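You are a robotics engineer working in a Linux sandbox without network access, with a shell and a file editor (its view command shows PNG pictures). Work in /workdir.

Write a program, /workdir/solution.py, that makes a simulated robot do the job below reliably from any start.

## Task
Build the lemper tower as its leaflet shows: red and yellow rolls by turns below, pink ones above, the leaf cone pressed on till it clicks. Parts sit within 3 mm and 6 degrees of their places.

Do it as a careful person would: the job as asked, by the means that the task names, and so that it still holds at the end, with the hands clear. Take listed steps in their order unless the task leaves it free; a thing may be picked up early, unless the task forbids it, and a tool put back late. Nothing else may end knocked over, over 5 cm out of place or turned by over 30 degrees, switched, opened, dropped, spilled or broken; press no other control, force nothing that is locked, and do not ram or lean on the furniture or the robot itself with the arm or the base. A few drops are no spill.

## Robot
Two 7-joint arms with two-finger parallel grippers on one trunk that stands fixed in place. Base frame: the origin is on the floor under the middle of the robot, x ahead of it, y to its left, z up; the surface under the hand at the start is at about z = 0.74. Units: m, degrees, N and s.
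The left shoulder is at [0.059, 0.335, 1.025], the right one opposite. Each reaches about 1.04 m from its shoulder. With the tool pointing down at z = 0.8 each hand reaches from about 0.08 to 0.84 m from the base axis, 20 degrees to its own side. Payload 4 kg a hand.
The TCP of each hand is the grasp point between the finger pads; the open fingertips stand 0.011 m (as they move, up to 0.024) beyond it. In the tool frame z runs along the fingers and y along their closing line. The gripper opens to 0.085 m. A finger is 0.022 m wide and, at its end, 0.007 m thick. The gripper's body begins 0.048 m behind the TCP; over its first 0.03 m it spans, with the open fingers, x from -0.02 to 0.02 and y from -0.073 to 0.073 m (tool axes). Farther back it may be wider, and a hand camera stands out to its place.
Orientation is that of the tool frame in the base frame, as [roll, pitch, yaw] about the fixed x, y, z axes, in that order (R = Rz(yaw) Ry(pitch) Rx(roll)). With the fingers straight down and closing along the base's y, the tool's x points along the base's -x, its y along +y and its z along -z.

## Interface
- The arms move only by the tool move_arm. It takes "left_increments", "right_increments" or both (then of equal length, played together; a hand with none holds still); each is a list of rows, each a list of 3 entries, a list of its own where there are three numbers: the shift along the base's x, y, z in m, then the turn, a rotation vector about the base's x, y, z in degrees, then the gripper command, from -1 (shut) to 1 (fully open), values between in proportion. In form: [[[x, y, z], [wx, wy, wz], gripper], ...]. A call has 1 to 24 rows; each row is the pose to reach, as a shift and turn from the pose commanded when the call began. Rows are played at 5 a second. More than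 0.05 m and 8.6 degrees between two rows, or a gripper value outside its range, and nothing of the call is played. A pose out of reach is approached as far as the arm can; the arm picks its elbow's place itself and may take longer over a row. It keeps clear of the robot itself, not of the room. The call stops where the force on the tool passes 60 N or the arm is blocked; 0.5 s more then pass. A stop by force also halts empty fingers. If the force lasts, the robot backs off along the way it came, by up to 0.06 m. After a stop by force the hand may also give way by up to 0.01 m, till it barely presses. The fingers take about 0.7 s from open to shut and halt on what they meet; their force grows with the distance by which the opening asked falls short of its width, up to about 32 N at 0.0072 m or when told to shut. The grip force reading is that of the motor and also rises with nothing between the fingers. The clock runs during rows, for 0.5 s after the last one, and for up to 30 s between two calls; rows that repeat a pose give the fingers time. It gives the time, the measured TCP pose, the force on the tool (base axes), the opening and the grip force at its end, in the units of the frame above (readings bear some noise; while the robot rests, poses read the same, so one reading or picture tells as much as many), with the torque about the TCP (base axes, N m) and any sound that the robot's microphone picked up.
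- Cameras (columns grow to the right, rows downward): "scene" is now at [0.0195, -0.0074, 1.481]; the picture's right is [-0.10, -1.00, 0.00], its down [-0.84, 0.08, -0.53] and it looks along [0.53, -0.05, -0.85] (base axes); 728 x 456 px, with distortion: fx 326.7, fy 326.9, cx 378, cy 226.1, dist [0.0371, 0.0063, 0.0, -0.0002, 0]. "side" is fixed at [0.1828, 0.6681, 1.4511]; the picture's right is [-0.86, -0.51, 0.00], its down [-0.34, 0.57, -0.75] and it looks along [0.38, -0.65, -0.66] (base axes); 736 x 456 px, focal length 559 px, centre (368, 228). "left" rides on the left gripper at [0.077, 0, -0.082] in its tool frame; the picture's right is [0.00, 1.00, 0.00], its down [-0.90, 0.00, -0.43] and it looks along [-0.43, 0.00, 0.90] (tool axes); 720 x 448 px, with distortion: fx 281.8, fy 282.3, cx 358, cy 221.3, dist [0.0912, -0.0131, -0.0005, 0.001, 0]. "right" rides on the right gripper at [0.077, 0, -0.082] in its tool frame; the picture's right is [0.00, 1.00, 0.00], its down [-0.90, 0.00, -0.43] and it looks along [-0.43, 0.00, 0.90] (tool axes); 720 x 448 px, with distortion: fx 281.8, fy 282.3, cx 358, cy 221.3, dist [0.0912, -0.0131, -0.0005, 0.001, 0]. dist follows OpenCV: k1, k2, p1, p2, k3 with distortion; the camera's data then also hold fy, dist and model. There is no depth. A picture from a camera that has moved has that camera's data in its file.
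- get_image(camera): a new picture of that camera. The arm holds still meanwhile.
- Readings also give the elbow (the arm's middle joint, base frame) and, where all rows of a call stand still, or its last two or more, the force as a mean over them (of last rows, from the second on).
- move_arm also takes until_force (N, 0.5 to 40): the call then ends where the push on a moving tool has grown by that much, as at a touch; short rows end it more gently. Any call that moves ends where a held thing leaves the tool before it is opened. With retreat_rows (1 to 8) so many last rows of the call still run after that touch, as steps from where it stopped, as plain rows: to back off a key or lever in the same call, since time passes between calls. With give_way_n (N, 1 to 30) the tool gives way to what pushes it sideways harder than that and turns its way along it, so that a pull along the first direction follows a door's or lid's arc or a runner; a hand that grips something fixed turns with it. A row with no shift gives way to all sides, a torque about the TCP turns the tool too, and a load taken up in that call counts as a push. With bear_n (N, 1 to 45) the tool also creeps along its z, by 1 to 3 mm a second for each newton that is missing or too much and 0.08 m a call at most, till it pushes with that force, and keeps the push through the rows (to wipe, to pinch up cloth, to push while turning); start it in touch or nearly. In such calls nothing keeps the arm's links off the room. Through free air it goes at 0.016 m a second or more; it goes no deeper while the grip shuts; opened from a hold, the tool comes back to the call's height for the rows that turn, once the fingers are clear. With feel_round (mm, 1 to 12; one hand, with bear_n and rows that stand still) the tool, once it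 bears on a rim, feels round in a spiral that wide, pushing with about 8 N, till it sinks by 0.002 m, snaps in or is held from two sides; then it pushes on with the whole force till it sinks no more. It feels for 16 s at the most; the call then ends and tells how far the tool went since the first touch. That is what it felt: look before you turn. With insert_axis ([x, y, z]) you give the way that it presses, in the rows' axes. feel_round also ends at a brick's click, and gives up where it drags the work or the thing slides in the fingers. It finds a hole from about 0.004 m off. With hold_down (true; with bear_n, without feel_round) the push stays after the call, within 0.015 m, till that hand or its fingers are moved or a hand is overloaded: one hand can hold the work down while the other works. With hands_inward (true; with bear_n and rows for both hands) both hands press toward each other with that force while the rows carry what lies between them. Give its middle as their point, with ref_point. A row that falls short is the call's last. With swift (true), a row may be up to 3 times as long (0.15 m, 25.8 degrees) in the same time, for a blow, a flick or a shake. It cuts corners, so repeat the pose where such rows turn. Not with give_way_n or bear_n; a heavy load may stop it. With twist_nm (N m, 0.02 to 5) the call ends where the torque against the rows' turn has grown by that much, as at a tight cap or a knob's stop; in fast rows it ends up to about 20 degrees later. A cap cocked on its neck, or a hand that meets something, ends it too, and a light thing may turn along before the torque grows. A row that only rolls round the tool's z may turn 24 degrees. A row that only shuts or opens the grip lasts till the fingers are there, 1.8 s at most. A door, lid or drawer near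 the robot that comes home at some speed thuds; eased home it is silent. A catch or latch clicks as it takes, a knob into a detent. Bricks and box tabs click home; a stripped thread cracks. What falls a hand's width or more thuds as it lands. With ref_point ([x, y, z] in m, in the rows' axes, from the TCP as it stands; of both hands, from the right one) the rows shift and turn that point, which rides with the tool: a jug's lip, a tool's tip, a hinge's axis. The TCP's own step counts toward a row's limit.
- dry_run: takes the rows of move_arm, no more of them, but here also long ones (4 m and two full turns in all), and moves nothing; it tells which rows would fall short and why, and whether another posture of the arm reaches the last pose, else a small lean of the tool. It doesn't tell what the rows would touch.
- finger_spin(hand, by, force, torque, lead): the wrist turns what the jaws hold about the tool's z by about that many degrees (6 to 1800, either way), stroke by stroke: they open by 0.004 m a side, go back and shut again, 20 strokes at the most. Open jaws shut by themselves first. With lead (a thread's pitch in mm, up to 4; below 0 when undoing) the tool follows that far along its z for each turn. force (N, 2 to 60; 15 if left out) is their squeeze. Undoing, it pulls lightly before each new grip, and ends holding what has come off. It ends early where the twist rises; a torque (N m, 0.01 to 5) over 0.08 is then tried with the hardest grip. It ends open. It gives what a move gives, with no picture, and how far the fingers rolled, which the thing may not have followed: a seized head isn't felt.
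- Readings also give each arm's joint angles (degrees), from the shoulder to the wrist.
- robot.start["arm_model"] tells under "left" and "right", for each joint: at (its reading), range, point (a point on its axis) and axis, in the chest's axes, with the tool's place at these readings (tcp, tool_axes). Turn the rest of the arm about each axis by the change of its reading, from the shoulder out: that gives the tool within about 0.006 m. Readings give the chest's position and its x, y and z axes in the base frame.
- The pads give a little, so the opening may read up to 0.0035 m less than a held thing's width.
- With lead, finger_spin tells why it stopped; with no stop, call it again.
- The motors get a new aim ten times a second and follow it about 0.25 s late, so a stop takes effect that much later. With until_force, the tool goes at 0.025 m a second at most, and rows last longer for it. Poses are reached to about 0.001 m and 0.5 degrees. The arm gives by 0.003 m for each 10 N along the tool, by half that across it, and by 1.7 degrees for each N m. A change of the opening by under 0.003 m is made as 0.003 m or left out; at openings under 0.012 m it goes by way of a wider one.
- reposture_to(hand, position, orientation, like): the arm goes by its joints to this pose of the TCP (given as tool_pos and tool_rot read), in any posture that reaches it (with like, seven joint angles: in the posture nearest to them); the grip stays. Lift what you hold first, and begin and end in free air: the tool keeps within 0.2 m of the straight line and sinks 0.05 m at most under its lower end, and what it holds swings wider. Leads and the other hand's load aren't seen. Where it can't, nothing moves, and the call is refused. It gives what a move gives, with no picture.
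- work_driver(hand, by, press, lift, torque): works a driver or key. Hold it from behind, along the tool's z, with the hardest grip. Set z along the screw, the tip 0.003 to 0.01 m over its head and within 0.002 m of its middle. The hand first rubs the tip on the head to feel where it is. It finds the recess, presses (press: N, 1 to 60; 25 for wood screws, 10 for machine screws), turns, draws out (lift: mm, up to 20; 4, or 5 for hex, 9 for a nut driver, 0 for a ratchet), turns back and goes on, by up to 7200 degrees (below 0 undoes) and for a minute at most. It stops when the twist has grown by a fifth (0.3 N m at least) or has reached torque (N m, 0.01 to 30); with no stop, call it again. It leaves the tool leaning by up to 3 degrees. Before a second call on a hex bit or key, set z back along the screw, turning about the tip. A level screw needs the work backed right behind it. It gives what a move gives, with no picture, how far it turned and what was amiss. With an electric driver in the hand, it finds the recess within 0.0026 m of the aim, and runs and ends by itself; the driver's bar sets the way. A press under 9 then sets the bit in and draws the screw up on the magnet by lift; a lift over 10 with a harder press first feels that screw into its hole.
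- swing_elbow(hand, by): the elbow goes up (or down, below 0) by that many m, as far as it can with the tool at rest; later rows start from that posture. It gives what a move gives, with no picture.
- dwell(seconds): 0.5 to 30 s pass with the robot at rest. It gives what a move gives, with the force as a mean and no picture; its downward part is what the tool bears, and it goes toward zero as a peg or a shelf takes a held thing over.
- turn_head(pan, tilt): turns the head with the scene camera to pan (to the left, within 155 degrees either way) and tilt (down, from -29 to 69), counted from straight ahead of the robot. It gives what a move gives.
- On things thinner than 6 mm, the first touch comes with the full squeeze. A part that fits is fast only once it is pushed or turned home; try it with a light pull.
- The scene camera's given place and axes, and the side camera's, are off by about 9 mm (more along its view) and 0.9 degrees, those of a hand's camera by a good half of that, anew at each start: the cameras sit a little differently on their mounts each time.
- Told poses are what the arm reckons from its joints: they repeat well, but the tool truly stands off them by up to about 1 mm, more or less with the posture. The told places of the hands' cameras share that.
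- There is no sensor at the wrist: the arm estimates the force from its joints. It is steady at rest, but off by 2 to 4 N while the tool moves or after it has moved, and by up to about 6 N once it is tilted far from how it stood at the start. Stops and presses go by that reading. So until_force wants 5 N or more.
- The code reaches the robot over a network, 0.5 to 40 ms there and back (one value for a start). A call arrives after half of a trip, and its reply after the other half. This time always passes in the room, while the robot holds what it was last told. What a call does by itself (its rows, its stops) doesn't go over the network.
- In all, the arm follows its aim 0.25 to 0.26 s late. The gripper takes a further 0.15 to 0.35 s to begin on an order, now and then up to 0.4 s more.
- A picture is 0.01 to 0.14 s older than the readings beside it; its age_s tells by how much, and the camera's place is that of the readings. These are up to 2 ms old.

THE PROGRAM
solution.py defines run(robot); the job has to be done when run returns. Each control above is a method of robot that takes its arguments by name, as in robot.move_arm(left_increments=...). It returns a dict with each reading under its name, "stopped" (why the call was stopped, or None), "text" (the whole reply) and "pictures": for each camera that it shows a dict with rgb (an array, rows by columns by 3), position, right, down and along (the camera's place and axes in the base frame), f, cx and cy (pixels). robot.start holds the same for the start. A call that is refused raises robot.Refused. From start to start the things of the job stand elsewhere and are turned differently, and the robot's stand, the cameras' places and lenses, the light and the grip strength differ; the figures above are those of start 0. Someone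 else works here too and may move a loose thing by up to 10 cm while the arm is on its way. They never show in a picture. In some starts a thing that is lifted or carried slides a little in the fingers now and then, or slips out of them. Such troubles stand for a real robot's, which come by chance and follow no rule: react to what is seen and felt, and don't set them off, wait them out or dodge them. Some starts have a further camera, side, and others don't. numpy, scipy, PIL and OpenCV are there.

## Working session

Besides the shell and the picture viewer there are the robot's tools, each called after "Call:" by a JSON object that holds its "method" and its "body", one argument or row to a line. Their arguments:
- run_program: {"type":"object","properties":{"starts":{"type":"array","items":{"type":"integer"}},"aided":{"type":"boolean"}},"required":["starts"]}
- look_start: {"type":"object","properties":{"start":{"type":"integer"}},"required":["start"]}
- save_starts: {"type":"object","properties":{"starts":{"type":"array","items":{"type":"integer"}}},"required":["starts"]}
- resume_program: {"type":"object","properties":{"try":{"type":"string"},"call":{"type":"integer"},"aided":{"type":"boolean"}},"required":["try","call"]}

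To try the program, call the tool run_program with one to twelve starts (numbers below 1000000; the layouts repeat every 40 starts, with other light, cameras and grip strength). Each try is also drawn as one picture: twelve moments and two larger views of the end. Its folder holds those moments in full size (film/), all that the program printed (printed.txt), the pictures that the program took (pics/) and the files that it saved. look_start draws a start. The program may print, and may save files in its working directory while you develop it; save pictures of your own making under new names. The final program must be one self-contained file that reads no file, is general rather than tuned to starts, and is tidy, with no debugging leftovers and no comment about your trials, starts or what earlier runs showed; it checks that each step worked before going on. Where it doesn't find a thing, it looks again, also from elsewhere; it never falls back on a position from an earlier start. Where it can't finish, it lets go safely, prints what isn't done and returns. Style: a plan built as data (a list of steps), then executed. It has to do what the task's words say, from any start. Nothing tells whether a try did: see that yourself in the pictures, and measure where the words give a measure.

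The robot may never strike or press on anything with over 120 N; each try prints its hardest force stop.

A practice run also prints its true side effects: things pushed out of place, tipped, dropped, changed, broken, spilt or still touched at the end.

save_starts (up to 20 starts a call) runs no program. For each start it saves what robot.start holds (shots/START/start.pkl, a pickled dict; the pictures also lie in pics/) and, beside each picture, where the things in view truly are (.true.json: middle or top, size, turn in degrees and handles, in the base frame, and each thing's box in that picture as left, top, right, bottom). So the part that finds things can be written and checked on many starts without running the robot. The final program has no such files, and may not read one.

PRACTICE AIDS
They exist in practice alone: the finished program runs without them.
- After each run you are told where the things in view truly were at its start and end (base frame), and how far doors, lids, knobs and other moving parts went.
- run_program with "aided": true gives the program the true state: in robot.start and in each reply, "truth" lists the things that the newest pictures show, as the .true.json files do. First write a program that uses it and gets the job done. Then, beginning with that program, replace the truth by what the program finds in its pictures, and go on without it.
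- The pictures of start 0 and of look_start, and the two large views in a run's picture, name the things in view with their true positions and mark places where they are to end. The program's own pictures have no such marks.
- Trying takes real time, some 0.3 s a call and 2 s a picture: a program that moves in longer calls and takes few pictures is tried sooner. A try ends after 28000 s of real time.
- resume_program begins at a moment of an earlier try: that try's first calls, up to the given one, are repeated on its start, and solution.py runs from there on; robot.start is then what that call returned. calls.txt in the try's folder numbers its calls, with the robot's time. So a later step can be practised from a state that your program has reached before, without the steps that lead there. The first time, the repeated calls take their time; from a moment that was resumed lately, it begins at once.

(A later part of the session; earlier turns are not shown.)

```bash
cd /workdir && cat src/50_arm.py src/60_plan.py
```

```text
# -------------------------------------------------------------------------------------- arms

LENS = np.array([0.077, 0, -0.082])
GAZE = np.array([-0.4315, 0, 0.9021])
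SWIVELS = np.arange(-45, 76, 10.0)
OPEN, HUB = 0.085, (0.44, 0.36, 1.13)


def between(start, end, share):
    step = turn(rotvec(start, end), share)[:3, :3]
    return pose(start[:3, 3] + share * (end[:3, 3] - start[:3, 3]), step @ start[:3, :3])


def crossings(start, end):
    """Two rows of poses on the straight line from pose to pose: the tool rolls one way round, or the other."""
    a, b = start[:3, 2], end[:3, 2]
    lean = unit(np.cross(a, b)) * angle(a, b)
    roll = heading((inverse(turn(lean, 1) @ start) @ end)[:3, 0])
    for total in (roll, roll - np.copysign(360, roll)):
        shares = np.linspace(0, 1, 2 + int(max(distance(start, end) / 0.015, (abs(total) + angle(a, b)) / 6)))
        yield [pose(start[:3, 3] + s * (end[:3, 3] - start[:3, 3]),
                    (turn(lean, s) @ start @ turn(Z, s * total))[:3, :3]) for s in shares]


def subdivide(start, waypoints, step, degrees):
    """Poses along the straight legs through the waypoints, no farther apart than step and degrees."""
    poses = []
    for end in waypoints:
        count = int(np.ceil(max(distance(start, end) / step, swing(start, end) / degrees, 0.01)))
        poses += [between(start, end, k / count) for k in range(1, count + 1)]
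        start = end
    return poses


def zyz(matrices):
    """The z, y, z angles of rotations, with a positive middle one."""
    m = matrices
    return np.degrees(np.stack([np.arctan2(m[:, 1, 2], m[:, 0, 2]), np.arccos(np.clip(m[:, 2, 2], -1, 1)),
                                np.arctan2(m[:, 2, 1], -m[:, 2, 0])], 1))


class Kinematics:
    """One arm's joints: which postures reach a pose, and how a straight move changes them."""

    def __init__(self, start, side):
        model = start["arm_model"][side]
        chest = pose(start["chest position"], np.array(start["chest axes"]).T)
        self.rest, self.limits = np.array(model["at"]), np.array(model["range"])
        self.points = apply(chest, model["point"])
        self.axes = unit(np.array(model["axis"]) @ chest[:3, :3].T)
        self.tool = chest @ pose(model["tcp"], np.array(model["tool_axes"]).T)
        self.outward = 1 if side == "left" else -1
        tool, points, axes = self.forward(np.zeros(7))
        self.shoulder = np.r_[points[0, :2], points[1, 2]]
        self.upper, self.fore, self.hand = np.diff([points[1, 2], points[3, 2], points[5, 2], tool[2, 3]])
        self.signs = np.sign(axes.sum(1))
        self.upright = tool[:3, :3]

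    def forward(self, joints):
        """The tool's pose, and the joints' points and axes."""
        chain, points, axes = np.eye(4), [], []
        for point, axis, change in zip(self.points, self.axes, joints - self.rest):
            points.append(chain[:3, :3] @ point + chain[:3, 3])
            axes.append(chain[:3, :3] @ axis)
            link = turn(axis, change)
            link[:3, 3] = point - link[:3, :3] @ point
            chain = chain @ link
        return chain @ self.tool, np.array(points), np.array(axes)

    def postures(self, tool):
        """Near enough, the joints for this pose at each of the elbow's swivels; none if too far."""
        line = tool[:3, 3] - self.hand * tool[:3, 2] - self.shoulder
        span = np.linalg.norm(line)
        cosine = (self.upper ** 2 + span ** 2 - self.fore ** 2) / (2 * self.upper * span)
        if cosine >= 1:
            return np.zeros((0, 7))
        out = unit(np.cross(Z, line))
        swivel = np.radians(SWIVELS)[:, None] * self.outward
        lift = np.cos(swivel) * np.cross(line / span, out) + np.sin(swivel) * out
        upper = cosine * line / span + np.sqrt(1 - cosine ** 2) * lift
        fore = unit(line - self.upper * upper)
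        hinge = unit(np.cross(upper, fore)) * self.signs[3]
        first, second = (np.stack([np.cross(hinge, link), hinge, link], -1) for link in (upper, fore))
        bend = np.degrees(np.arccos((upper * fore).sum(1))) * self.signs[3]
        shoulder, wrist = zyz(first), zyz(second.transpose(0, 2, 1) @ tool[:3, :3] @ self.upright.T)
        for angles, sign in ((shoulder, self.signs[1]), (wrist, self.signs[5])):
            if sign < 0:
                angles[:] = angles * (1, -1, 1) + (180, 0, 180)
        return wrap(np.c_[shoulder, bend, wrist] * self.signs)

    def strain(self, joints):
        """How awkward postures are: about 1 is fine, 10 or more will not do."""
        margin = np.minimum(joints - self.limits[:, 0], self.limits[:, 1] - joints)
        near_limit = (np.maximum(0, 1 - margin / [30, 30, 30, 22, 30, 18, 25]) ** 2).sum(-1)
        low_elbow = np.maximum(0, np.abs(joints[..., 1]) - 65) / 20
        wrist_in_line = np.maximum(0, 1 - np.abs(joints[..., 5]) / 25)
        askew = (joints[..., 2] + 30) / 75
        return 16 * near_limit + low_elbow ** 2 + 12 * wrist_in_line ** 2 + askew ** 2

    def ease(self, tool):
        """The least strain with which the pose is reached."""
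        return float(self.strain(self.postures(tool)).min(initial=np.inf))

    def best_posture(self, tool):
        postures = self.postures(tool)
        return postures[np.argmin(self.strain(postures))]

    def follow(self, joints, waypoints):
        """The worst strain and the last posture of a straight move through the waypoints."""
        joints, worst = np.array(joints, float), 0.0
        tool, points, axes = self.forward(joints)
        for aim in subdivide(tool, waypoints, 0.06, 15):
            for _ in range(6):
                gap = np.r_[aim[:3, 3] - tool[:3, 3], 0.3 * np.radians(rotvec(tool, aim))]
                if np.abs(gap).max() < 0.001:
                    break
                slopes = np.r_[np.cross(axes, tool[:3, 3] - points).T, 0.3 * axes.T]
                joints += np.degrees(slopes.T @ np.linalg.solve(slopes @ slopes.T + 2e-5 * np.eye(6), gap))
                tool, points, axes = self.forward(joints)
            else:
                return np.inf, joints
            worst = max(worst, float(self.strain(joints)))
            if worst > 30:
                return np.inf, joints
        return worst, joints


class Arm:
    """One arm with its gripper and its camera. aim is the pose that it was last told."""

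    def __init__(self, robot, side):
        self.robot, self.side = robot, side
        self.kinematics, self.camera = Kinematics(robot.start, side), Camera()
        self.outward = self.kinematics.outward
        self.grip, self.calibrated, self.heard = OPEN, False, ""
        self.take(robot.start)
        self.aim = self.tool

    def take(self, reply):
        """Keeps the readings of a reply."""
        def reading(name):
            return np.array(reply[f"{self.side}_{name}"], float)
        self.heard += str(reply.get("heard", ""))
        self.tool = pose(reading("tool_pos"), Rotation.from_euler("xyz", reading("tool_rot"), True).as_matrix())
        self.joints, self.force = reading("joint angles"), reading("force")
        self.opening, self.squeeze = float(reading("opening")), float(reading("grip_force"))

    def play(self, poses, **options):
        """One call of move_arm; returns why it ended early, or None."""
        grip = float(np.clip(2 * self.grip / OPEN - 1, -1, 1))
        rows = [[(p[:3, 3] - self.aim[:3, 3]).tolist(), rotvec(self.aim, p).tolist(), grip] for p in poses]
        reply = self.robot.move_arm(**{f"{self.side}_increments": rows}, **options)
        self.take(reply)
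        stopped = reply["stopped"]
        if not stopped and (distance(self.tool, poses[-1]) > 0.006 or swing(self.tool, poses[-1]) > 3):
            stopped = "it fell short of the pose"
        self.aim = self.tool if stopped else between(poses[-1], self.tool, 0.3)
        return stopped

    def move(self, waypoints, step=0.04, **options):
        """Goes straight through the waypoints; returns why it was stopped, or None."""
        poses = [self.aim] + subdivide(self.aim, waypoints, step, 7.5)
        poses = [between(poses[0], poses[1], 0.35), *poses[1:-1], between(poses[-2], poses[-1], 0.7), poses[-1], poses[-1]]
        while poses:
            count = int(np.ceil(len(poses) / np.ceil(len(poses) / 22)))
            stopped = self.play(poses[:count], **options)
            if stopped:
                return stopped
            poses = poses[count:]
        return None

    def go(self, waypoints, **options):
        """Like move, for a way that has to be free."""
        stopped = self.move(waypoints, **options)
        if stopped:
            raise Trouble(f"the {self.side} arm was stopped: {stopped}")

    def feel(self, target, force):
        """Goes slowly to the pose; false if something stops the hand before it."""
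        resting = self.force
        for _ in range(4):
            before = self.tool
            stopped = self.move([target], step=0.01, until_force=force)
            if not stopped:
                return True
            if ("force" not in stopped or np.linalg.norm(self.force - resting) > force - 1
                    or distance(before, self.tool) < 0.002 or distance(self.tool, target) < 0.004):
                break
        return distance(self.tool, target) < 0.002

    def press(self, force, rows, **options):
        """Bears straight down with the force."""
        self.play([self.aim] * rows, bear_n=force, insert_axis=[0, 0, -1], **options)
        self.aim = self.tool

        """Moves the fingers, and waits till they have come to rest."""
        self.grip = opening
        for _ in range(8):
            gap, squeeze = self.opening, self.squeeze
            stopped = self.play([self.aim] * 3)
            steady = abs(self.opening - gap) < 0.0003 and abs(self.squeeze - squeeze) < 0.6
            if not stopped and (steady or abs(self.opening - opening) < 0.002):
                break

    def holds(self, width):
        return abs(self.opening - width) < 0.008 and self.squeeze > 1.0

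    def reposture(self, target):
        """Goes by its joints to the pose, in the posture that suits it best."""
        angles = Rotation.from_matrix(target[:3, :3]).as_euler("xyz", degrees=True)
        try:
            self.take(self.robot.reposture_to(
                hand=self.side, position=target[:3, 3].tolist(), orientation=angles.tolist(),
                like=self.kinematics.best_posture(target).tolist()))
        except self.robot.Refused as refusal:
            raise Trouble(f"the {self.side} arm cannot change its posture: {refusal}")
        self.aim = self.tool

    def upright(self, position, yaw):
        """A pose with the fingers down; position and yaw are the left arm's, and mirrored for the right."""
        return shifted(turn(Z, yaw * self.outward) @ DOWN, np.multiply(position, (1, self.outward, 1)))

    def hubs(self):
        """Poses in free air at which the arm may change its posture."""
        return [self.upright(HUB, yaw) for yaw in range(60, 301, 60)]

    def look(self):
        picture = self.robot.get_image(camera=self.side)["pictures"][self.side]
        return View(picture, self.camera, self.tool, self.opening)


def obliqueness(tool):
    """How far the hand's camera looks from straight down."""
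    return angle(tool[:3, :3] @ GAZE, -Z)


def gaze_at(point, yaw, pitch, away):
    """The tool's pose for a look at the point from that far away; at pitch 25 it is straight down."""
    tool = turn(Z, yaw) @ turn(Y, pitch) @ DOWN
    return shifted(tool, point - tool[:3, :3] @ (LENS + away * GAZE))


# ---------------------------------------------------------------------------- planning moves

Body = namedtuple("Body", "boxes points")
Hold = namedtuple("Hold", "cost place tool")
Move = namedtuple("Move", "cost arm grip pick put final")
Route = namedtuple("Route", "strain joints waypoints hub", defaults=[None])
LEAST_GAP, TRAVEL_GAP, STANDOFF, ROBOT_FRONT = 0.002, 0.016, 0.06, 0.17
MOST_STRAIN, STAGING_COST, MOST_OBLIQUE = 11, 7, 47


@lru_cache(None)
def hand_body(closed, opened):
    """The room that the hand takes while it goes from one opening to the other."""
    a, b = gripper_boxes(closed), gripper_boxes(opened)
    boxes = np.stack([np.minimum(a[:, 0], b[:, 0]), np.maximum(a[:, 1], b[:, 1])], 1)
    return Body(boxes, np.concatenate([box_points(*box, 0.008 if k < 4 else 0.02) for k, box in enumerate(boxes)]))


@lru_cache(None)
def load_body(shape):
    return Body(np.array([(shape.corners.min(0), shape.corners.max(0))]), shape.solid[::3])


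def backed(tool, by):
    return tool @ pose(-by * Z)


def raised(place, z):
    return shifted(place, max(0, z - place[2, 3]) * Z)


def taut(heights):
    """The places along a row of heights on which a string rests that is pulled tight over them."""
    rests = [0]
    while rests[-1] < len(heights) - 1:
        ahead = heights[rests[-1] + 1:] - heights[rests[-1]]
        rests.append(rests[-1] + 1 + int(np.argmax(ahead / np.arange(1, len(ahead) + 1))))
    return rests


class Obstacles:
    """The terrain and the things that a hand and its load have to keep clear of."""

    def __init__(self, terrain, things):
        self.ground = terrain.heights if terrain else EVEN_FLOOR
        self.points = np.concatenate([np.zeros((0, 3))] + [apply(t.pose, t.shape.solid) for t in things])

    @cached_property
    def skyline(self):
        """The height that a passing hand keeps above each cell; it would also clear a roll that is not known."""
        heights = np.maximum(self.ground, BOARD_Z + 0.036)
        np.maximum.at(heights, cells_at(self.points), self.points[:, 2])
        return ndimage.maximum_filter(heights, 1 + 2 * round(TRAVEL_GAP / CELL)) + TRAVEL_GAP

    def gap(self, place, body):
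        """The body's distance from the nearest obstacle, up to 0.03."""
        points = apply(place, body.points)
        gap = min(0.03, (points[:, 2] - self.ground[cells_at(points)]).min(), points[:, 0].min() - ROBOT_FRONT)
        if gap > 0:
            near = self.points[self.points[:, 2] > points[:, 2].min() - gap]
            near = apply(inverse(place), near)
            near = near[((near > body.boxes[:, 0].min(0) - gap) & (near < body.boxes[:, 1].max(0) + gap)).all(1)]
            outside = np.maximum(np.maximum(body.boxes[:, :1] - near, near - body.boxes[:, 1:]), 0)
            gap = np.sqrt((outside ** 2).sum(-1).min(initial=gap ** 2))
        return gap

    def clear(self, start, end, hand, margin=LEAST_GAP / 2):
        return all(self.gap(tool, hand) >= margin for tool in subdivide(start, [end], 0.015, 10))

    def route(self, arm, joints, start, end, hand, load=np.zeros((0, 3))):
        """A low way up, across and down that is clear and suits the arm, or None; load are points in the hand."""
        for poses in crossings(start, end):
            points = np.array([apply(tool, np.r_[hand.points, load]) for tool in poses])
            lifts = (self.skyline[cells_at(points)] - points[..., 2]).max(1)
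            heights = np.maximum(lifts, 0) + [tool[2, 3] for tool in poses]
            rests = taut(heights)
            stops = sorted({*rests, *range(0, len(poses), 8)})
            waypoints = [raised(poses[k], np.interp(k, rests, heights[rests])) for k in stops] + [end]
            if points[..., 0].min() > min(ROBOT_FRONT, points[0, :, 0].min() - 0.005):
                strain, last = arm.kinematics.follow(joints, waypoints)
                if (strain < max(MOST_STRAIN, arm.kinematics.strain(joints) + 1) and self.clear(*waypoints[-2:], hand)
                        and self.clear(start, waypoints[0], hand, min(LEAST_GAP / 2, self.gap(start, hand) - 0.0005))):
                    return Route(strain, last, waypoints)
        return None

    def approach(self, arm, target, hand):
        """The empty hand's way to the pose: from where it is or, if that strains the arm, from a hub."""
        kinematics = arm.kinematics
        direct = self.route(arm, arm.joints, arm.aim, target, hand)
        if direct and kinematics.strain(direct.joints) < kinematics.ease(target) + 2.5:
            return direct
        for hub in sorted(arm.hubs(), key=lambda hub: swing(hub, target))[:3]:
            route = self.route(arm, kinematics.best_posture(hub), hub, target, hand)
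            if route and (not direct or kinematics.strain(route.joints) < kinematics.strain(direct.joints) - 1):
                return route._replace(hub=hub)
        return direct


class Planner:
    """Finds how to bring one thing to a goal: in one move, or by way of free spots on the table."""

    def __init__(self, arms, terrain, thing, others):
        self.arms, self.terrain, self.thing, self.others = arms, terrain, thing, others
        self.shape, self.obstacles = thing.shape, Obstacles(terrain, others)

    def holds(self, place, most_oblique=90):
        """For each arm and grip, the best way to hold the thing as it lies at this place."""
        best = {}
        for twin, (k, grip) in product(self.shape.twins, enumerate(self.shape.grips)):
            tool = place @ twin @ grip.tool
            if tool[2, 2] > -0.4 or abs(tool[2, 1]) > 0.45 or obliqueness(tool) > most_oblique:
                continue
            gap = self.obstacles.gap(tool, hand_body(grip.width, grip.opening))
            if gap < LEAST_GAP:
                continue
            cost = grip.cost + (0.005 / gap) ** 2 + 6 * (1 + tool[2, 2]) + 8 * tool[2, 1] ** 2
            cost += 2 * ramp(obliqueness(tool), 35, 85)
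            for rank, arm in enumerate(self.arms):
                strain = arm.kinematics.ease(tool)
                if strain < MOST_STRAIN - 3 and cost + strain + rank < best.get((arm, k), (np.inf,))[0]:
                    best[arm, k] = Hold(cost + strain + rank, place @ twin, tool)
        return best

    def spots(self, near):
        """A few free, level spots, well away from the table's edge."""
        terrain = self.terrain
        room = ndimage.distance_transform_edt(~(terrain.taken | footprints(self.others, 0))) * CELL
        level = ~grown(terrain.board, 0.04) | ~grown(~terrain.board, 0.04)
        usable = level & (room > self.shape.size + 0.01) & ~grown(~terrain.table, 0.048)
        worth = np.minimum(room, 0.10) - 0.12 * np.linalg.norm(GRID[..., :2] - near[:2], axis=-1)
        worth -= 0.3 * np.maximum(0, np.abs(GRID[..., 0] - 0.45) - 0.1)
        for _ in range(4):
            if usable.any():
                cell = np.unravel_index(np.argmax(np.where(usable, worth, -np.inf)), worth.shape)
                usable &= np.linalg.norm(GRID - GRID[cell], axis=-1) > 0.13
                yield GRID[cell] + terrain.support[cell] * Z

    def stages(self, near):
        """The poses in which the thing may be put down for a while."""
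        for spot, rest in product(self.spots(near), self.shape.rests[:self.shape.steady]):
            upright = rest[2, 2] > 0.99 and self.shape.round
            for yaw in [0] if upright else np.arange(0, self.shape.period, 30):
                yield lying(self.shape, turn(Z, yaw) @ rest, spot)

    def moves(self, goal, patient):
        """The first moves of the ways to the goal, or to any free spot, the best ones first.

        Unless patient, only the easy moves that lead straight to the goal.
        """
        here, there = self.holds(self.thing.pose), {} if goal is None else self.holds(goal, MOST_OBLIQUE)
        direct = [Move(here[key].cost + there[key].cost, key[0], self.shape.grips[key[1]], here[key], there[key], True)
                  for key in here if key in there]
        if not patient or not here or not (there or goal is None):
            return sorted((move for move in direct if move.cost < 10), key=lambda move: move.cost)
        near = self.thing.middle if goal is None else (self.thing.middle + goal[:3, 3]) / 2
        stages = [self.holds(place) for place in self.stages(near)]
        to_go, values = {key: hold.cost for key, hold in there.items()}, np.zeros(len(stages))
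        for _ in range(3 if there else 0):
            values = [STAGING_COST + min((hold.cost + to_go.get(key, np.inf) for key, hold in stage.items()),
                                         default=np.inf) for stage in stages]
            for stage, value in zip(stages, values):
                for key, hold in stage.items():
                    to_go[key] = min(to_go.get(key, np.inf), hold.cost + value)
        staged = [Move(here[key].cost + hold.cost + value, key[0], self.shape.grips[key[1]], here[key], hold, False)
                  for stage, value in zip(stages, values) if value < np.inf
                  for key, hold in stage.items() if key in here]
        return sorted(staged + [move for move in direct if move.cost >= 10], key=lambda move: move.cost)[:60]

    def carry(self, arm, joints, start, end, grip, inside, rise):
        """The way for the held thing from one tool pose to rise above another, or None."""
        hand, entry = hand_body(grip.width, grip.width), shifted(end, rise * Z)
        route = self.obstacles.route(arm, joints, start, entry, hand, apply(inside, load_body(self.shape).points))
        if route and self.obstacles.clear(entry, end, hand):
            if arm.kinematics.follow(route.joints, [end, backed(end, STANDOFF)])[0] < MOST_STRAIN:
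                return route
        return None

    def works(self, move, rise):
        """Whether the hand gets in, across and out again."""
        arm, grip, pick, put = move.arm, move.grip, move.pick.tool, move.put.tool
        hand = hand_body(grip.opening, grip.opening)
        if not all(self.obstacles.clear(tool, backed(tool, STANDOFF), hand, LEAST_GAP) for tool in (pick, put)):
            return False
        route = self.obstacles.approach(arm, backed(pick, STANDOFF), hand)
        if route is None:
            return False
        strain, joints = arm.kinematics.follow(route.joints, [pick])
        return strain < MOST_STRAIN and bool(self.carry(arm, joints, pick, put, grip, inverse(grip.tool), rise))
```

```bash
cd /workdir && cat src/70_place.py src/80_build.py
```

```text
# ------------------------------------------------------------------- seeing and getting about

SURVEY = ((0.42, 0.02, 15), (0.39, 0.30, 22), (0.50, 0.50, 90), (0.62, 0.33, 180), (0.55, 0.30, 270))
SURVEY_Z = 1.05
PARKING = (0.36, 0.68, 1.10)


def level(place):
    """The pose set flat on the board."""
    return pose((*place[:2, 3], BOARD_Z)) @ turn(Z, heading(place[:3, 0]))


class Workplace:
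    """The arms, the working one first, and what their cameras have shown of the table and the parts."""

    def __init__(self, robot):
        self.arms = [Arm(robot, "left"), Arm(robot, "right")]
        shapes = (Base(), Tier(), Roll(RED), Roll(YELLOW), Roll(PINK), Cone(), Spacer())
        self.shapes = {shape.name: shape for shape in shapes}
        self.things, self.terrain, self.last_seen = [], None, {}

    def named(self, name):
        return [thing for thing in self.things if thing.shape.name == name]

    def without(self, *things):
        return [thing for thing in self.things if thing not in things]

    def riders(self, tray):
        """The things that sit on the tray, and those that sit on them."""
        return [rider for thing in self.things if thing.on is tray for rider in (thing, *self.riders(thing))]

    def forget(self, thing):
        for gone in (thing, *self.riders(thing)):
            self.last_seen[gone.shape.name] = gone.middle
            self.things = self.without(gone)

    def use(self, arm):
        """Makes this the working arm, with the other one out of its way."""
        if arm is not self.arms[0]:
            self.park(self.arms[0])
            self.arms.reverse()

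    def park(self, arm):
        parking = arm.upright(PARKING, 150)
        if distance(arm.aim, parking) > 0.02:
            self.travel(arm, parking)

    def travel(self, arm, target):
        """Takes the empty hand to the pose."""
        obstacles = Obstacles(self.terrain, self.things)
        hand = hand_body(*sorted((arm.grip, round(arm.opening, 3))))
        route = obstacles.approach(arm, target, hand)
        if route and route.hub is not None:
            if arm.aim[2, 3] < 1.02 or arm.aim[0, 3] > 0.56:
                ways = (obstacles.route(arm, arm.joints, arm.aim, hub, hand)
                        for hub in sorted(arm.hubs(), key=lambda hub: swing(hub, arm.aim)))
                arm.go(next((way.waypoints for way in ways if way), [raised(backed(arm.aim, 0.04), 1.02)]))
            arm.reposture(route.hub)
            route = obstacles.route(arm, arm.joints, arm.aim, target, hand)
        if route is None:
            raise Trouble(f"the {arm.side} hand has no way to {np.round(target[:3, 3], 2)}")
        arm.go(route.waypoints)

    def viewpoints(self, arm, point, away):
        """Poses round the point from which the hand's camera can look at it, in the order of their yaws."""
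        obstacles, poses = Obstacles(self.terrain, self.things), []
        bearing = heading(point - arm.kinematics.shoulder)
        for k, yaw in enumerate(range(30, 331, 30)):
            for pitch in np.roll((0, 15, -12), k):
                tool = gaze_at(point, bearing + yaw * arm.outward, pitch, away)
                if arm.kinematics.ease(tool) < 4 and obstacles.gap(tool, hand_body(OPEN, OPEN)) > 0.025:
                    poses.append(tool)
                    break
        return poses

    def tour(self, arm, poses):
        """The views from those of the poses that the hand can get to."""
        self.use(arm)
        arm.grip, views = OPEN, []
        rolls = [abs(arm.kinematics.best_posture(tool)[6] - arm.joints[6]) for tool in poses]
        for target in poses[::-1] if rolls[-1:] < rolls[:1] else poses:
            try:
                self.travel(arm, target)
                views.append(arm.look())
            except Trouble as trouble:
                print(f"A view is left out: {trouble}.")
        return views

    def examine(self, point, away, count, arms=None):
        """Views of the point from so many sides, by the first arm that can take them."""
        choices = [(arm, self.viewpoints(arm, point, away)) for arm in arms or self.arms]
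        arm, poses = max(choices, key=lambda choice: min(len(choice[1]), 6))
        picks = np.unique((np.linspace(0, 1, 2 * count + 1)[1::2] * len(poses)).astype(int))
        return self.tour(arm, [poses[k] for k in picks] if poses else [])

    def calibrate(self, arm, views):
        """Learns from the base's fences how the hand's camera sits on its mount; returns the views taken."""
        shape = self.shapes["base"]
        for view in sorted(views, key=lambda v: abs(v.on_level(v.centre, BOARD_Z)[0, 1])):
            for base in search(shape, [view], [], 1, EVEN_FLOOR):
                base.pose = level(min((base.pose @ twin for twin in shape.twins), key=lambda p: -p[0, 0]))
                self.things = [base]
                close = self.examine(base.pose[:3, 3] + shape.floor * Z, 0.29, 5, [arm])
                if len(close) < 3:
                    continue
                base.pose, _ = fit([base], close, (0.02, 0.02, 0.001, 0.3, 0.3, 5),
                                   reaches=(14, 11, 8, 6, 4, 3, 2, 2, 1.5, 1.5), camera=arm.camera)
                if min(fit([base], [v], (0.001,) * 3 + (0.2,) * 3, reaches=(2,))[1] for v in close) > 0.55:
                    arm.calibrated = True
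                    return close
                arm.camera.mount = np.eye(4)
        raise Trouble(f"the {arm.side} hand's camera has not found the base")

    def survey(self):
        """Looks the whole table over with both hands."""
        views = []
        self.park(self.arms[1])
        for arm in list(self.arms):
            own = self.tour(arm, [arm.upright((x, y, SURVEY_Z), yaw) for x, y, yaw in SURVEY])
            views += own
            if not arm.calibrated:
                self.terrain = Terrain(views)
                views += self.calibrate(arm, own)
        self.terrain = Terrain(views)
        self.review(views, self.shapes)
        self.terrain.measure(views, self.things)

    def floor(self):
        """The height at which a part may lie in each cell of the grid."""
        floor = np.where(self.terrain.area, self.terrain.support, np.nan)
        for tray in self.named("base") + self.named("upper tier"):
            floor[footprints([tray], 0)] = tray.pose[2, 3] + tray.shape.floor + 0.002
        return floor

    def review(self, views, names=()):
        """Forgets the loose things that the views show to be gone, and seeks them and the named shapes."""
        names = set(names)
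        for thing in [t for t in self.things if views and t.on is None and not self.riders(t)]:
            others = self.without(thing)
            shown, worth = best_views(thing.shape, thing.pose, views, others, 3)
            if worth > 0.6 and agreement(thing.shape, thing.pose, shown, others)[0] < 0.42:
                self.forget(thing)
                names.add(thing.shape.name)
        for name, shape in self.shapes.items():
            wanted = shape.count - len(self.named(name))
            if name in names and wanted and views:
                self.things += search(shape, views, self.things, wanted, self.floor())

    def seek(self, name, guesses=()):
        """Looks for a missing part: at the guessed poses, round the place where it was, and then everywhere."""
        shape, count = self.shapes[name], len(self.named(name))
        if name in self.last_seen:
            views = self.examine(np.r_[self.last_seen.pop(name)[:2], 0.79], 0.32, 3)
            self.review(views, [name])
            if guesses and len(self.named(name)) <= count:
                place, merit = max((refine(shape, guess, views, self.things) for guess in guesses), key=lambda f: f[1])
                self.things += [Thing(shape, place)] * (merit > shape.sure)
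        if len(self.named(name)) <= count:
            self.survey()
        if len(self.named(name)) <= count:
            raise Trouble(f"the {name} is not to be seen")

    def carry_along(self, tray, place):
        """Gives a tray a new pose, and with it all that sits on it."""
        change = place @ inverse(tray.pose)
        for thing in (tray, *self.riders(tray)):
            thing.pose = change @ thing.pose

    def follow_tray(self, tray, views):
        """Brings the tower's pose up to date from one of its trays; false if that is not seen where it was."""
        base = tray.on or tray
        self.carry_along(base, level(base.pose))
        rolls = [thing for thing in self.things if thing.on is tray and thing.shape.soft]
        place, share = fit([tray, *rolls], views, (0.004, 0.004, 0.001, 0.3, 0.3, 3), others=self.things)
        if share > 0.45:
            self.carry_along(tray, tray.pose @ turn(Z, heading((inverse(tray.pose) @ place)[:3, 0])))
            self.carry_along(base, place @ inverse(tray.pose) @ base.pose)
        return share > 0.45


# ---------------------------------------------------------------------------------- building

Step = namedtuple("Step", "part tray place rise")
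Carried = namedtuple("Carried", "thing move origin")
ROLL_SQUEEZE, LIFT, ENTRY = 0.0055, 0.03, 0.012
MOST_OFFSET, MOST_TURN = 0.0028, 5.0
MOST_TROUBLES, MOST_MOVES = 6, 90


def make_plan():
    """The leaflet's steps. place is the part's pose on its tray, rise how far above that it starts down."""
    base, tier = Base(), Tier()
    pole, deck, sleeve = base.post[1], base.floor + Spacer.length, tier.post[1]
    return [*(Step("red roll", "base", base.seat(k), LIFT) for k in (1, 3, 5)),
            *(Step("yellow roll", "base", base.seat(k), LIFT) for k in (0, 2, 4)),
            Step("spacer", "base", pose((base.floor + Spacer.length / 2) * Z), pole - base.floor + ENTRY),
            Step("upper tier", "base", pose(deck * Z), pole - deck + ENTRY),
            *(Step("pink roll", "upper tier", tier.seat(k), LIFT) for k in (0, 1, 2)),
            Step("cone", "upper tier", pose(sleeve * Z), pole - deck - sleeve + ENTRY)]


def misfit(shape, place, goal):
    """How far a thing is from its goal, as a share of what is allowed."""
    if shape.round:
        askew = min(angle(place[:3, 2], (goal @ twin)[:3, 2]) for twin in shape.twins[:2])
    else:
        askew = min(swing(place, goal @ twin) for twin in shape.twins)
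    offset = np.linalg.norm((place[:3, 3] - goal[:3, 3]) * (1, 1, 0.7))
    return max(offset / MOST_OFFSET, askew / MOST_TURN)


def has_clicked(arm):
    return "snap" in arm.heard or "click" in arm.heard


class Builder(Workplace):
    """Carries out the steps of the plan."""

    def __init__(self, robot, plan):
        super().__init__(robot)
        self.plan, self.failed, self.carried = plan, [], None
        self.clicked, self.inspected = False, True

    def tray(self, step):
        return next(iter(self.named(step.tray)), None)

    def goal(self, step):
        return self.tray(step).pose @ step.place

    def seated(self, thing, step):
        return (thing.shape.name == step.part and self.tray(step) is not None
                and misfit(thing.shape, thing.pose, self.goal(step)) < 1)

    def done(self, step):
        return any(self.seated(thing, step) for thing in self.things) and (step.part != "cone" or self.clicked)

    def settle(self):
        """Notes which things sit in their places; the others are loose."""
        for thing in self.things:
            thing.on = next((self.tray(step) for step in self.plan if self.seated(thing, step)), None)

    def loose(self, name):
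        return [thing for thing in self.named(name) if thing.on is None]

    def choose(self, things, step):
        """The best first move for one of the things toward the step's goal, or toward a free spot."""
        for patient in (False, True):
            choices = []
            for thing in things:
                planner = Planner(self.arms, self.terrain, thing, self.without(thing))
                for move in planner.moves(self.goal(step) if step else None, patient):
                    tried = any(arm is move.arm and distance(tool, move.pick.tool) < 0.003
                                and swing(tool, move.pick.tool) < 5 for arm, tool in self.failed)
                    if not tried and planner.works(move, step.rise if move.final else LIFT):
                        choices.append((thing, move))
                        break
            if choices:
                return min(choices, key=lambda choice: choice[1].cost)
        return None

    def next_move(self, step):
        """A thing and its move: the step's part, or something that is in that part's way."""
        shape, parts = self.shapes[step.part], self.loose(step.part)
        movable = [thing for thing in self.without(*self.named("base")) if thing.on is None]
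        strays = [thing for thing in movable if Obstacles(None, [thing]).gap(self.goal(step), load_body(shape)) < 0.001]
        neighbours = [thing for thing in movable
                      if any(0 < np.linalg.norm(thing.middle - p.middle) < 0.07 + thing.shape.size for p in parts)]
        return (self.choose([thing for thing in strays if thing in parts] if strays else parts, step)
                or self.choose(strays or neighbours, None))

    def advance(self, step):
        """Does the next thing that brings the step nearer to being done."""
        if self.tray(step) is None:
            return self.seek(step.tray)
        if not self.loose(step.part):
            yaws = [0] if self.shapes[step.part].round else range(0, 120, 8)
            return self.seek(step.part, [self.goal(step) @ turn(Z, yaw) for yaw in yaws])
        choice = self.next_move(step)
        if choice is None:
            self.failed = []
            for thing in self.loose(step.part):
                self.forget(thing)
            raise Trouble(f"there is no way to bring the {step.part} to its place")
        thing, move = choice
        if move.final and isinstance(thing.shape, Tray) and not (self.inspected and move.arm is self.arms[0]):
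            return self.inspect([move.arm])
        if self.pick(thing, move):
            self.deliver(thing, move, step if move.final else None)

    def pick(self, thing, move):
        """Takes the thing; false if a last look shows that the move has to be planned anew."""
        arm, grip, shape, planned = move.arm, move.grip, thing.shape, thing.pose
        self.use(arm)
        self.failed.append((arm, move.pick.tool))
        views, known = [], list(self.things)
        if obliqueness(move.pick.tool) > 40:
            views = self.tour(arm, sorted(self.viewpoints(arm, thing.middle, 0.2),
                                          key=lambda tool: swing(tool, move.pick.tool))[:1])
        arm.grip = grip.opening
        self.travel(arm, backed(move.pick.tool, STANDOFF))
        views.append(arm.look())
        place, merit = recognise(shape, planned, views, self.without(thing), (0.006, 0.006, 0.002, 3, 3, 10))
        if merit < shape.sure:
            self.forget(thing)
            self.review(views)
            self.seek(shape.name)
            return False
        thing.pose = place
        self.review(views)
        target = place @ inverse(planned) @ move.pick.tool
        gap = Obstacles(self.terrain, self.without(thing)).gap(target, hand_body(grip.width, grip.opening))
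        if (known != self.things or gap < LEAST_GAP / 2
                or distance(target, move.pick.tool) > 0.008 or swing(target, move.pick.tool) > 12):
            self.failed.pop()
            return False
        arm.go([backed(target, 0.035)])
        if not arm.feel(target, 5):
            raise Trouble(f"the fingers met something on their way to the {shape.name}")
        self.carried = Carried(thing, move, arm.aim)
        arm.set_grip(grip.width - ROLL_SQUEEZE if shape.soft else 0.0)
        if not arm.holds(grip.width):
            raise Trouble(f"the fingers did not get hold of the {shape.name}")
        self.failed.pop()
        return True

    def in_hand(self, arm, thing, inside, view):
        """The held thing's pose in the tool frame, as the view shows it."""
        shape = thing.shape.pressed(inside[1, :3], arm.opening)
        best = (None, 0.0)
        for x, z, degrees in [(0, 0, 0), *product((0, -0.007, 0.007), (0, 0.007), (0, -15, 15))]:
            guess = Thing(shape, arm.tool @ pose(x * X + z * Z) @ turn(Y, degrees) @ inside)
            place, share = fit([guess], [view], (0.005, 0.001, 0.004, 0.7, 8, 1.5), arm.tool,
                               reaches=(10, 7, 5, 3, 2, 1.5))
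            best = max(best, (inverse(arm.tool) @ place, share), key=lambda b: b[1])
            if best[1] > 0.52:
                break
        if best[1] < 0.35:
            raise Trouble(f"the {shape.name} is not seen in the hand")
        return best[0]

    def line_up(self, thing, move, step, put):
        """Brings the held thing above its place, put on the step's tray or the table; returns the tool's goal."""
        arm, shape, rise = move.arm, thing.shape, step.rise if step else LIFT
        inside = inverse(arm.tool) @ thing.pose
        for _ in range(4):
            place = self.tray(step).pose @ put if step else put
            route = Planner([arm], self.terrain, thing, self.without(thing)).carry(
                arm, arm.joints, arm.aim, place @ inverse(inside), move.grip, inside, rise)
            if route is None:
                raise Trouble(f"there is no way to carry the {shape.name} as it is held")
            arm.go(route.waypoints, step=0.03)
            if not arm.holds(move.grip.width):
                raise Trouble(f"the {shape.name} has slipped out of the fingers")
            view = arm.look()
            inside = self.in_hand(arm, thing, inside, view)
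            thing.pose = arm.tool @ inside
            if step and not isinstance(shape, Tray) and not self.follow_tray(self.tray(step), [view]):
                raise Trouble(f"the {step.tray} is not where it was")
            entry = shifted(self.tray(step).pose @ put if step else put, rise * Z)
            if distance(thing.pose, entry) < 0.005 and swing(thing.pose, entry) < 6:
                break
        arm.go([entry @ inverse(inside)])
        thing.pose = entry
        return shifted(entry, -rise * Z) @ inverse(inside)

    def deliver(self, thing, move, step):
        """Takes the held thing to the step's place, or without a step to the move's free spot."""
        arm, shape = move.arm, thing.shape
        thing.pose = arm.tool @ inverse(move.grip.tool)
        put = inverse(self.tray(step).pose) @ move.put.place if step else move.put.place
        target = self.line_up(thing, move, step, put)
        inside = inverse(arm.tool) @ thing.pose
        if step and not shape.soft:
            self.thread(arm, target, step)
        elif not arm.feel(shifted(target, (0.0005 if step else -0.002) * Z), 5) and distance(arm.tool, target) > 0.007:
            raise Trouble(f"the {shape.name} met something on its way down")
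        thing.pose = arm.tool @ inside
        self.release(arm, move.grip)
        self.inspected = False
        self.check(thing, step)

    def thread(self, arm, target, step):
        """Slides the held part down the pole till it sits; the cone is pressed on till it clicks."""
        def above():
            return arm.tool[2, 3] - target[2, 3]

        arm.heard = ""
        for _ in range(3):
            arm.feel(shifted(arm.aim, (target[2, 3] - arm.aim[2, 3] - 0.003) * Z), 8)
            if above() < step.rise - ENTRY - 0.006:
                break
            arm.press(8, 4, feel_round=5)
        if above() > step.rise - ENTRY - 0.006:
            raise Trouble(f"the {step.part} does not find the pole")
        if step.part == "cone":
            for force in (10, 14, 18, 22, 26, 30):
                if not has_clicked(arm) and above() > -0.005:
                    arm.press(force, 6)
            self.clicked = has_clicked(arm)
        elif above() > 0.004:
            raise Trouble(f"the {step.part} does not go down the pole")

    def release(self, arm, grip):
        arm.set_grip(grip.opening)
        self.carried = None
        arm.move([backed(arm.aim, STANDOFF)], step=0.025)

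    def check(self, thing, step):
        """Measures where a thing that was let go has come to rest."""
        shape = thing.shape
        for second_look in (False, True):
            views = self.examine(thing.middle, 0.2, 2) if second_look else [self.arms[0].look()]
            if step and not isinstance(shape, Tray):
                self.follow_tray(self.tray(step), views)
            place, merit = recognise(shape, thing.pose, views, self.without(thing), (0.004, 0.004, 0.002, 4, 4, 6))
            if step and abs(place[2, 3] - self.goal(step)[2, 3]) < 0.004:
                place[2, 3] = self.goal(step)[2, 3]
            if merit > shape.sure and (not step or misfit(shape, place, self.goal(step)) < 0.8):
                break
        thing.pose = place
        if merit < shape.sure:
            self.forget(thing)
        if merit < shape.sure or step and not self.seated(thing, step):
            raise Trouble(f"the {shape.name} does not lie where it was put")

    def inspect(self, arms=None):
        """Measures the top tray of the tower, and what sits on it, afresh."""
        tray = next(thing for thing in self.named("upper tier") + self.named("base") if thing.on or thing.shape.name == "base")
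        views = self.examine(tray.pose[:3, 3] + 0.03 * Z, 0.27, 2, arms)
        self.inspected = True
        if not self.follow_tray(tray, views):
            self.inspected = False
            raise Trouble(f"the {tray.shape.name} is not where it was")
        for thing in [thing for thing in self.things if thing.on is tray]:
            place, merit = refine(thing.shape, thing.pose, views, self.without(thing), (0.002, 0.002, 0.001, 2, 2, 3))
            if merit > LIKELY:
                thing.pose = place
            else:
                self.forget(thing)
        self.review(views)

    def put_back(self, arm):
        """Lowers the held thing where it was taken from; failing that, where the hand is."""
        thing, move, origin = self.carried
        inside = inverse(move.grip.tool)
        route = Planner([arm], self.terrain, thing, self.without(thing)).carry(
            arm, arm.joints, arm.aim, origin, move.grip, inside, LIFT)
        if distance(arm.aim, origin) > 0.005:
            arm.move(route.waypoints if route else [raised(arm.aim, 1.0), raised(origin, 1.0)], step=0.03)
            arm.feel(shifted(arm.aim, (origin[2, 3] - arm.aim[2, 3]) * Z), 5)

    def recover(self):
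        """After trouble, leaves the hand empty and clear; what it held is then looked for anew."""
        arm = self.arms[0]
        if self.carried:
            thing, move, _ = self.carried
            if arm.squeeze > 1 and arm.opening > 0.01:
                self.put_back(arm)
            thing.pose = arm.tool @ inverse(move.grip.tool)
            self.forget(thing)
            self.release(arm, move.grip)
            self.last_seen[thing.shape.name] = thing.middle
        elif arm.aim[2, 3] < 0.95:
            arm.move([backed(arm.aim, 0.04)], step=0.025)

    def build(self):
        troubles, step = 0, None
        for _ in range(MOST_MOVES):
            self.settle()
            previous, step = step, next((step for step in self.plan if not self.done(step)), None)
            troubles *= step is previous
            if troubles >= MOST_TROUBLES or step is None and self.inspected:
                break
            try:
                self.advance(step) if step else self.inspect()
            except Trouble as trouble:
                print(f"Trouble: {trouble}.")
                troubles += 1
                self.recover()
        try:
            self.park(self.arms[0])
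        except Trouble as trouble:
            print(f"Trouble: {trouble}.")
        undone = [f"{step.part} on the {step.tray}" for step in self.plan if not self.done(step)]
        print(f"Not done: {', '.join(undone)}." if undone else "The tower is built.")


def run(robot):
    Builder(robot, make_plan()).build()
```

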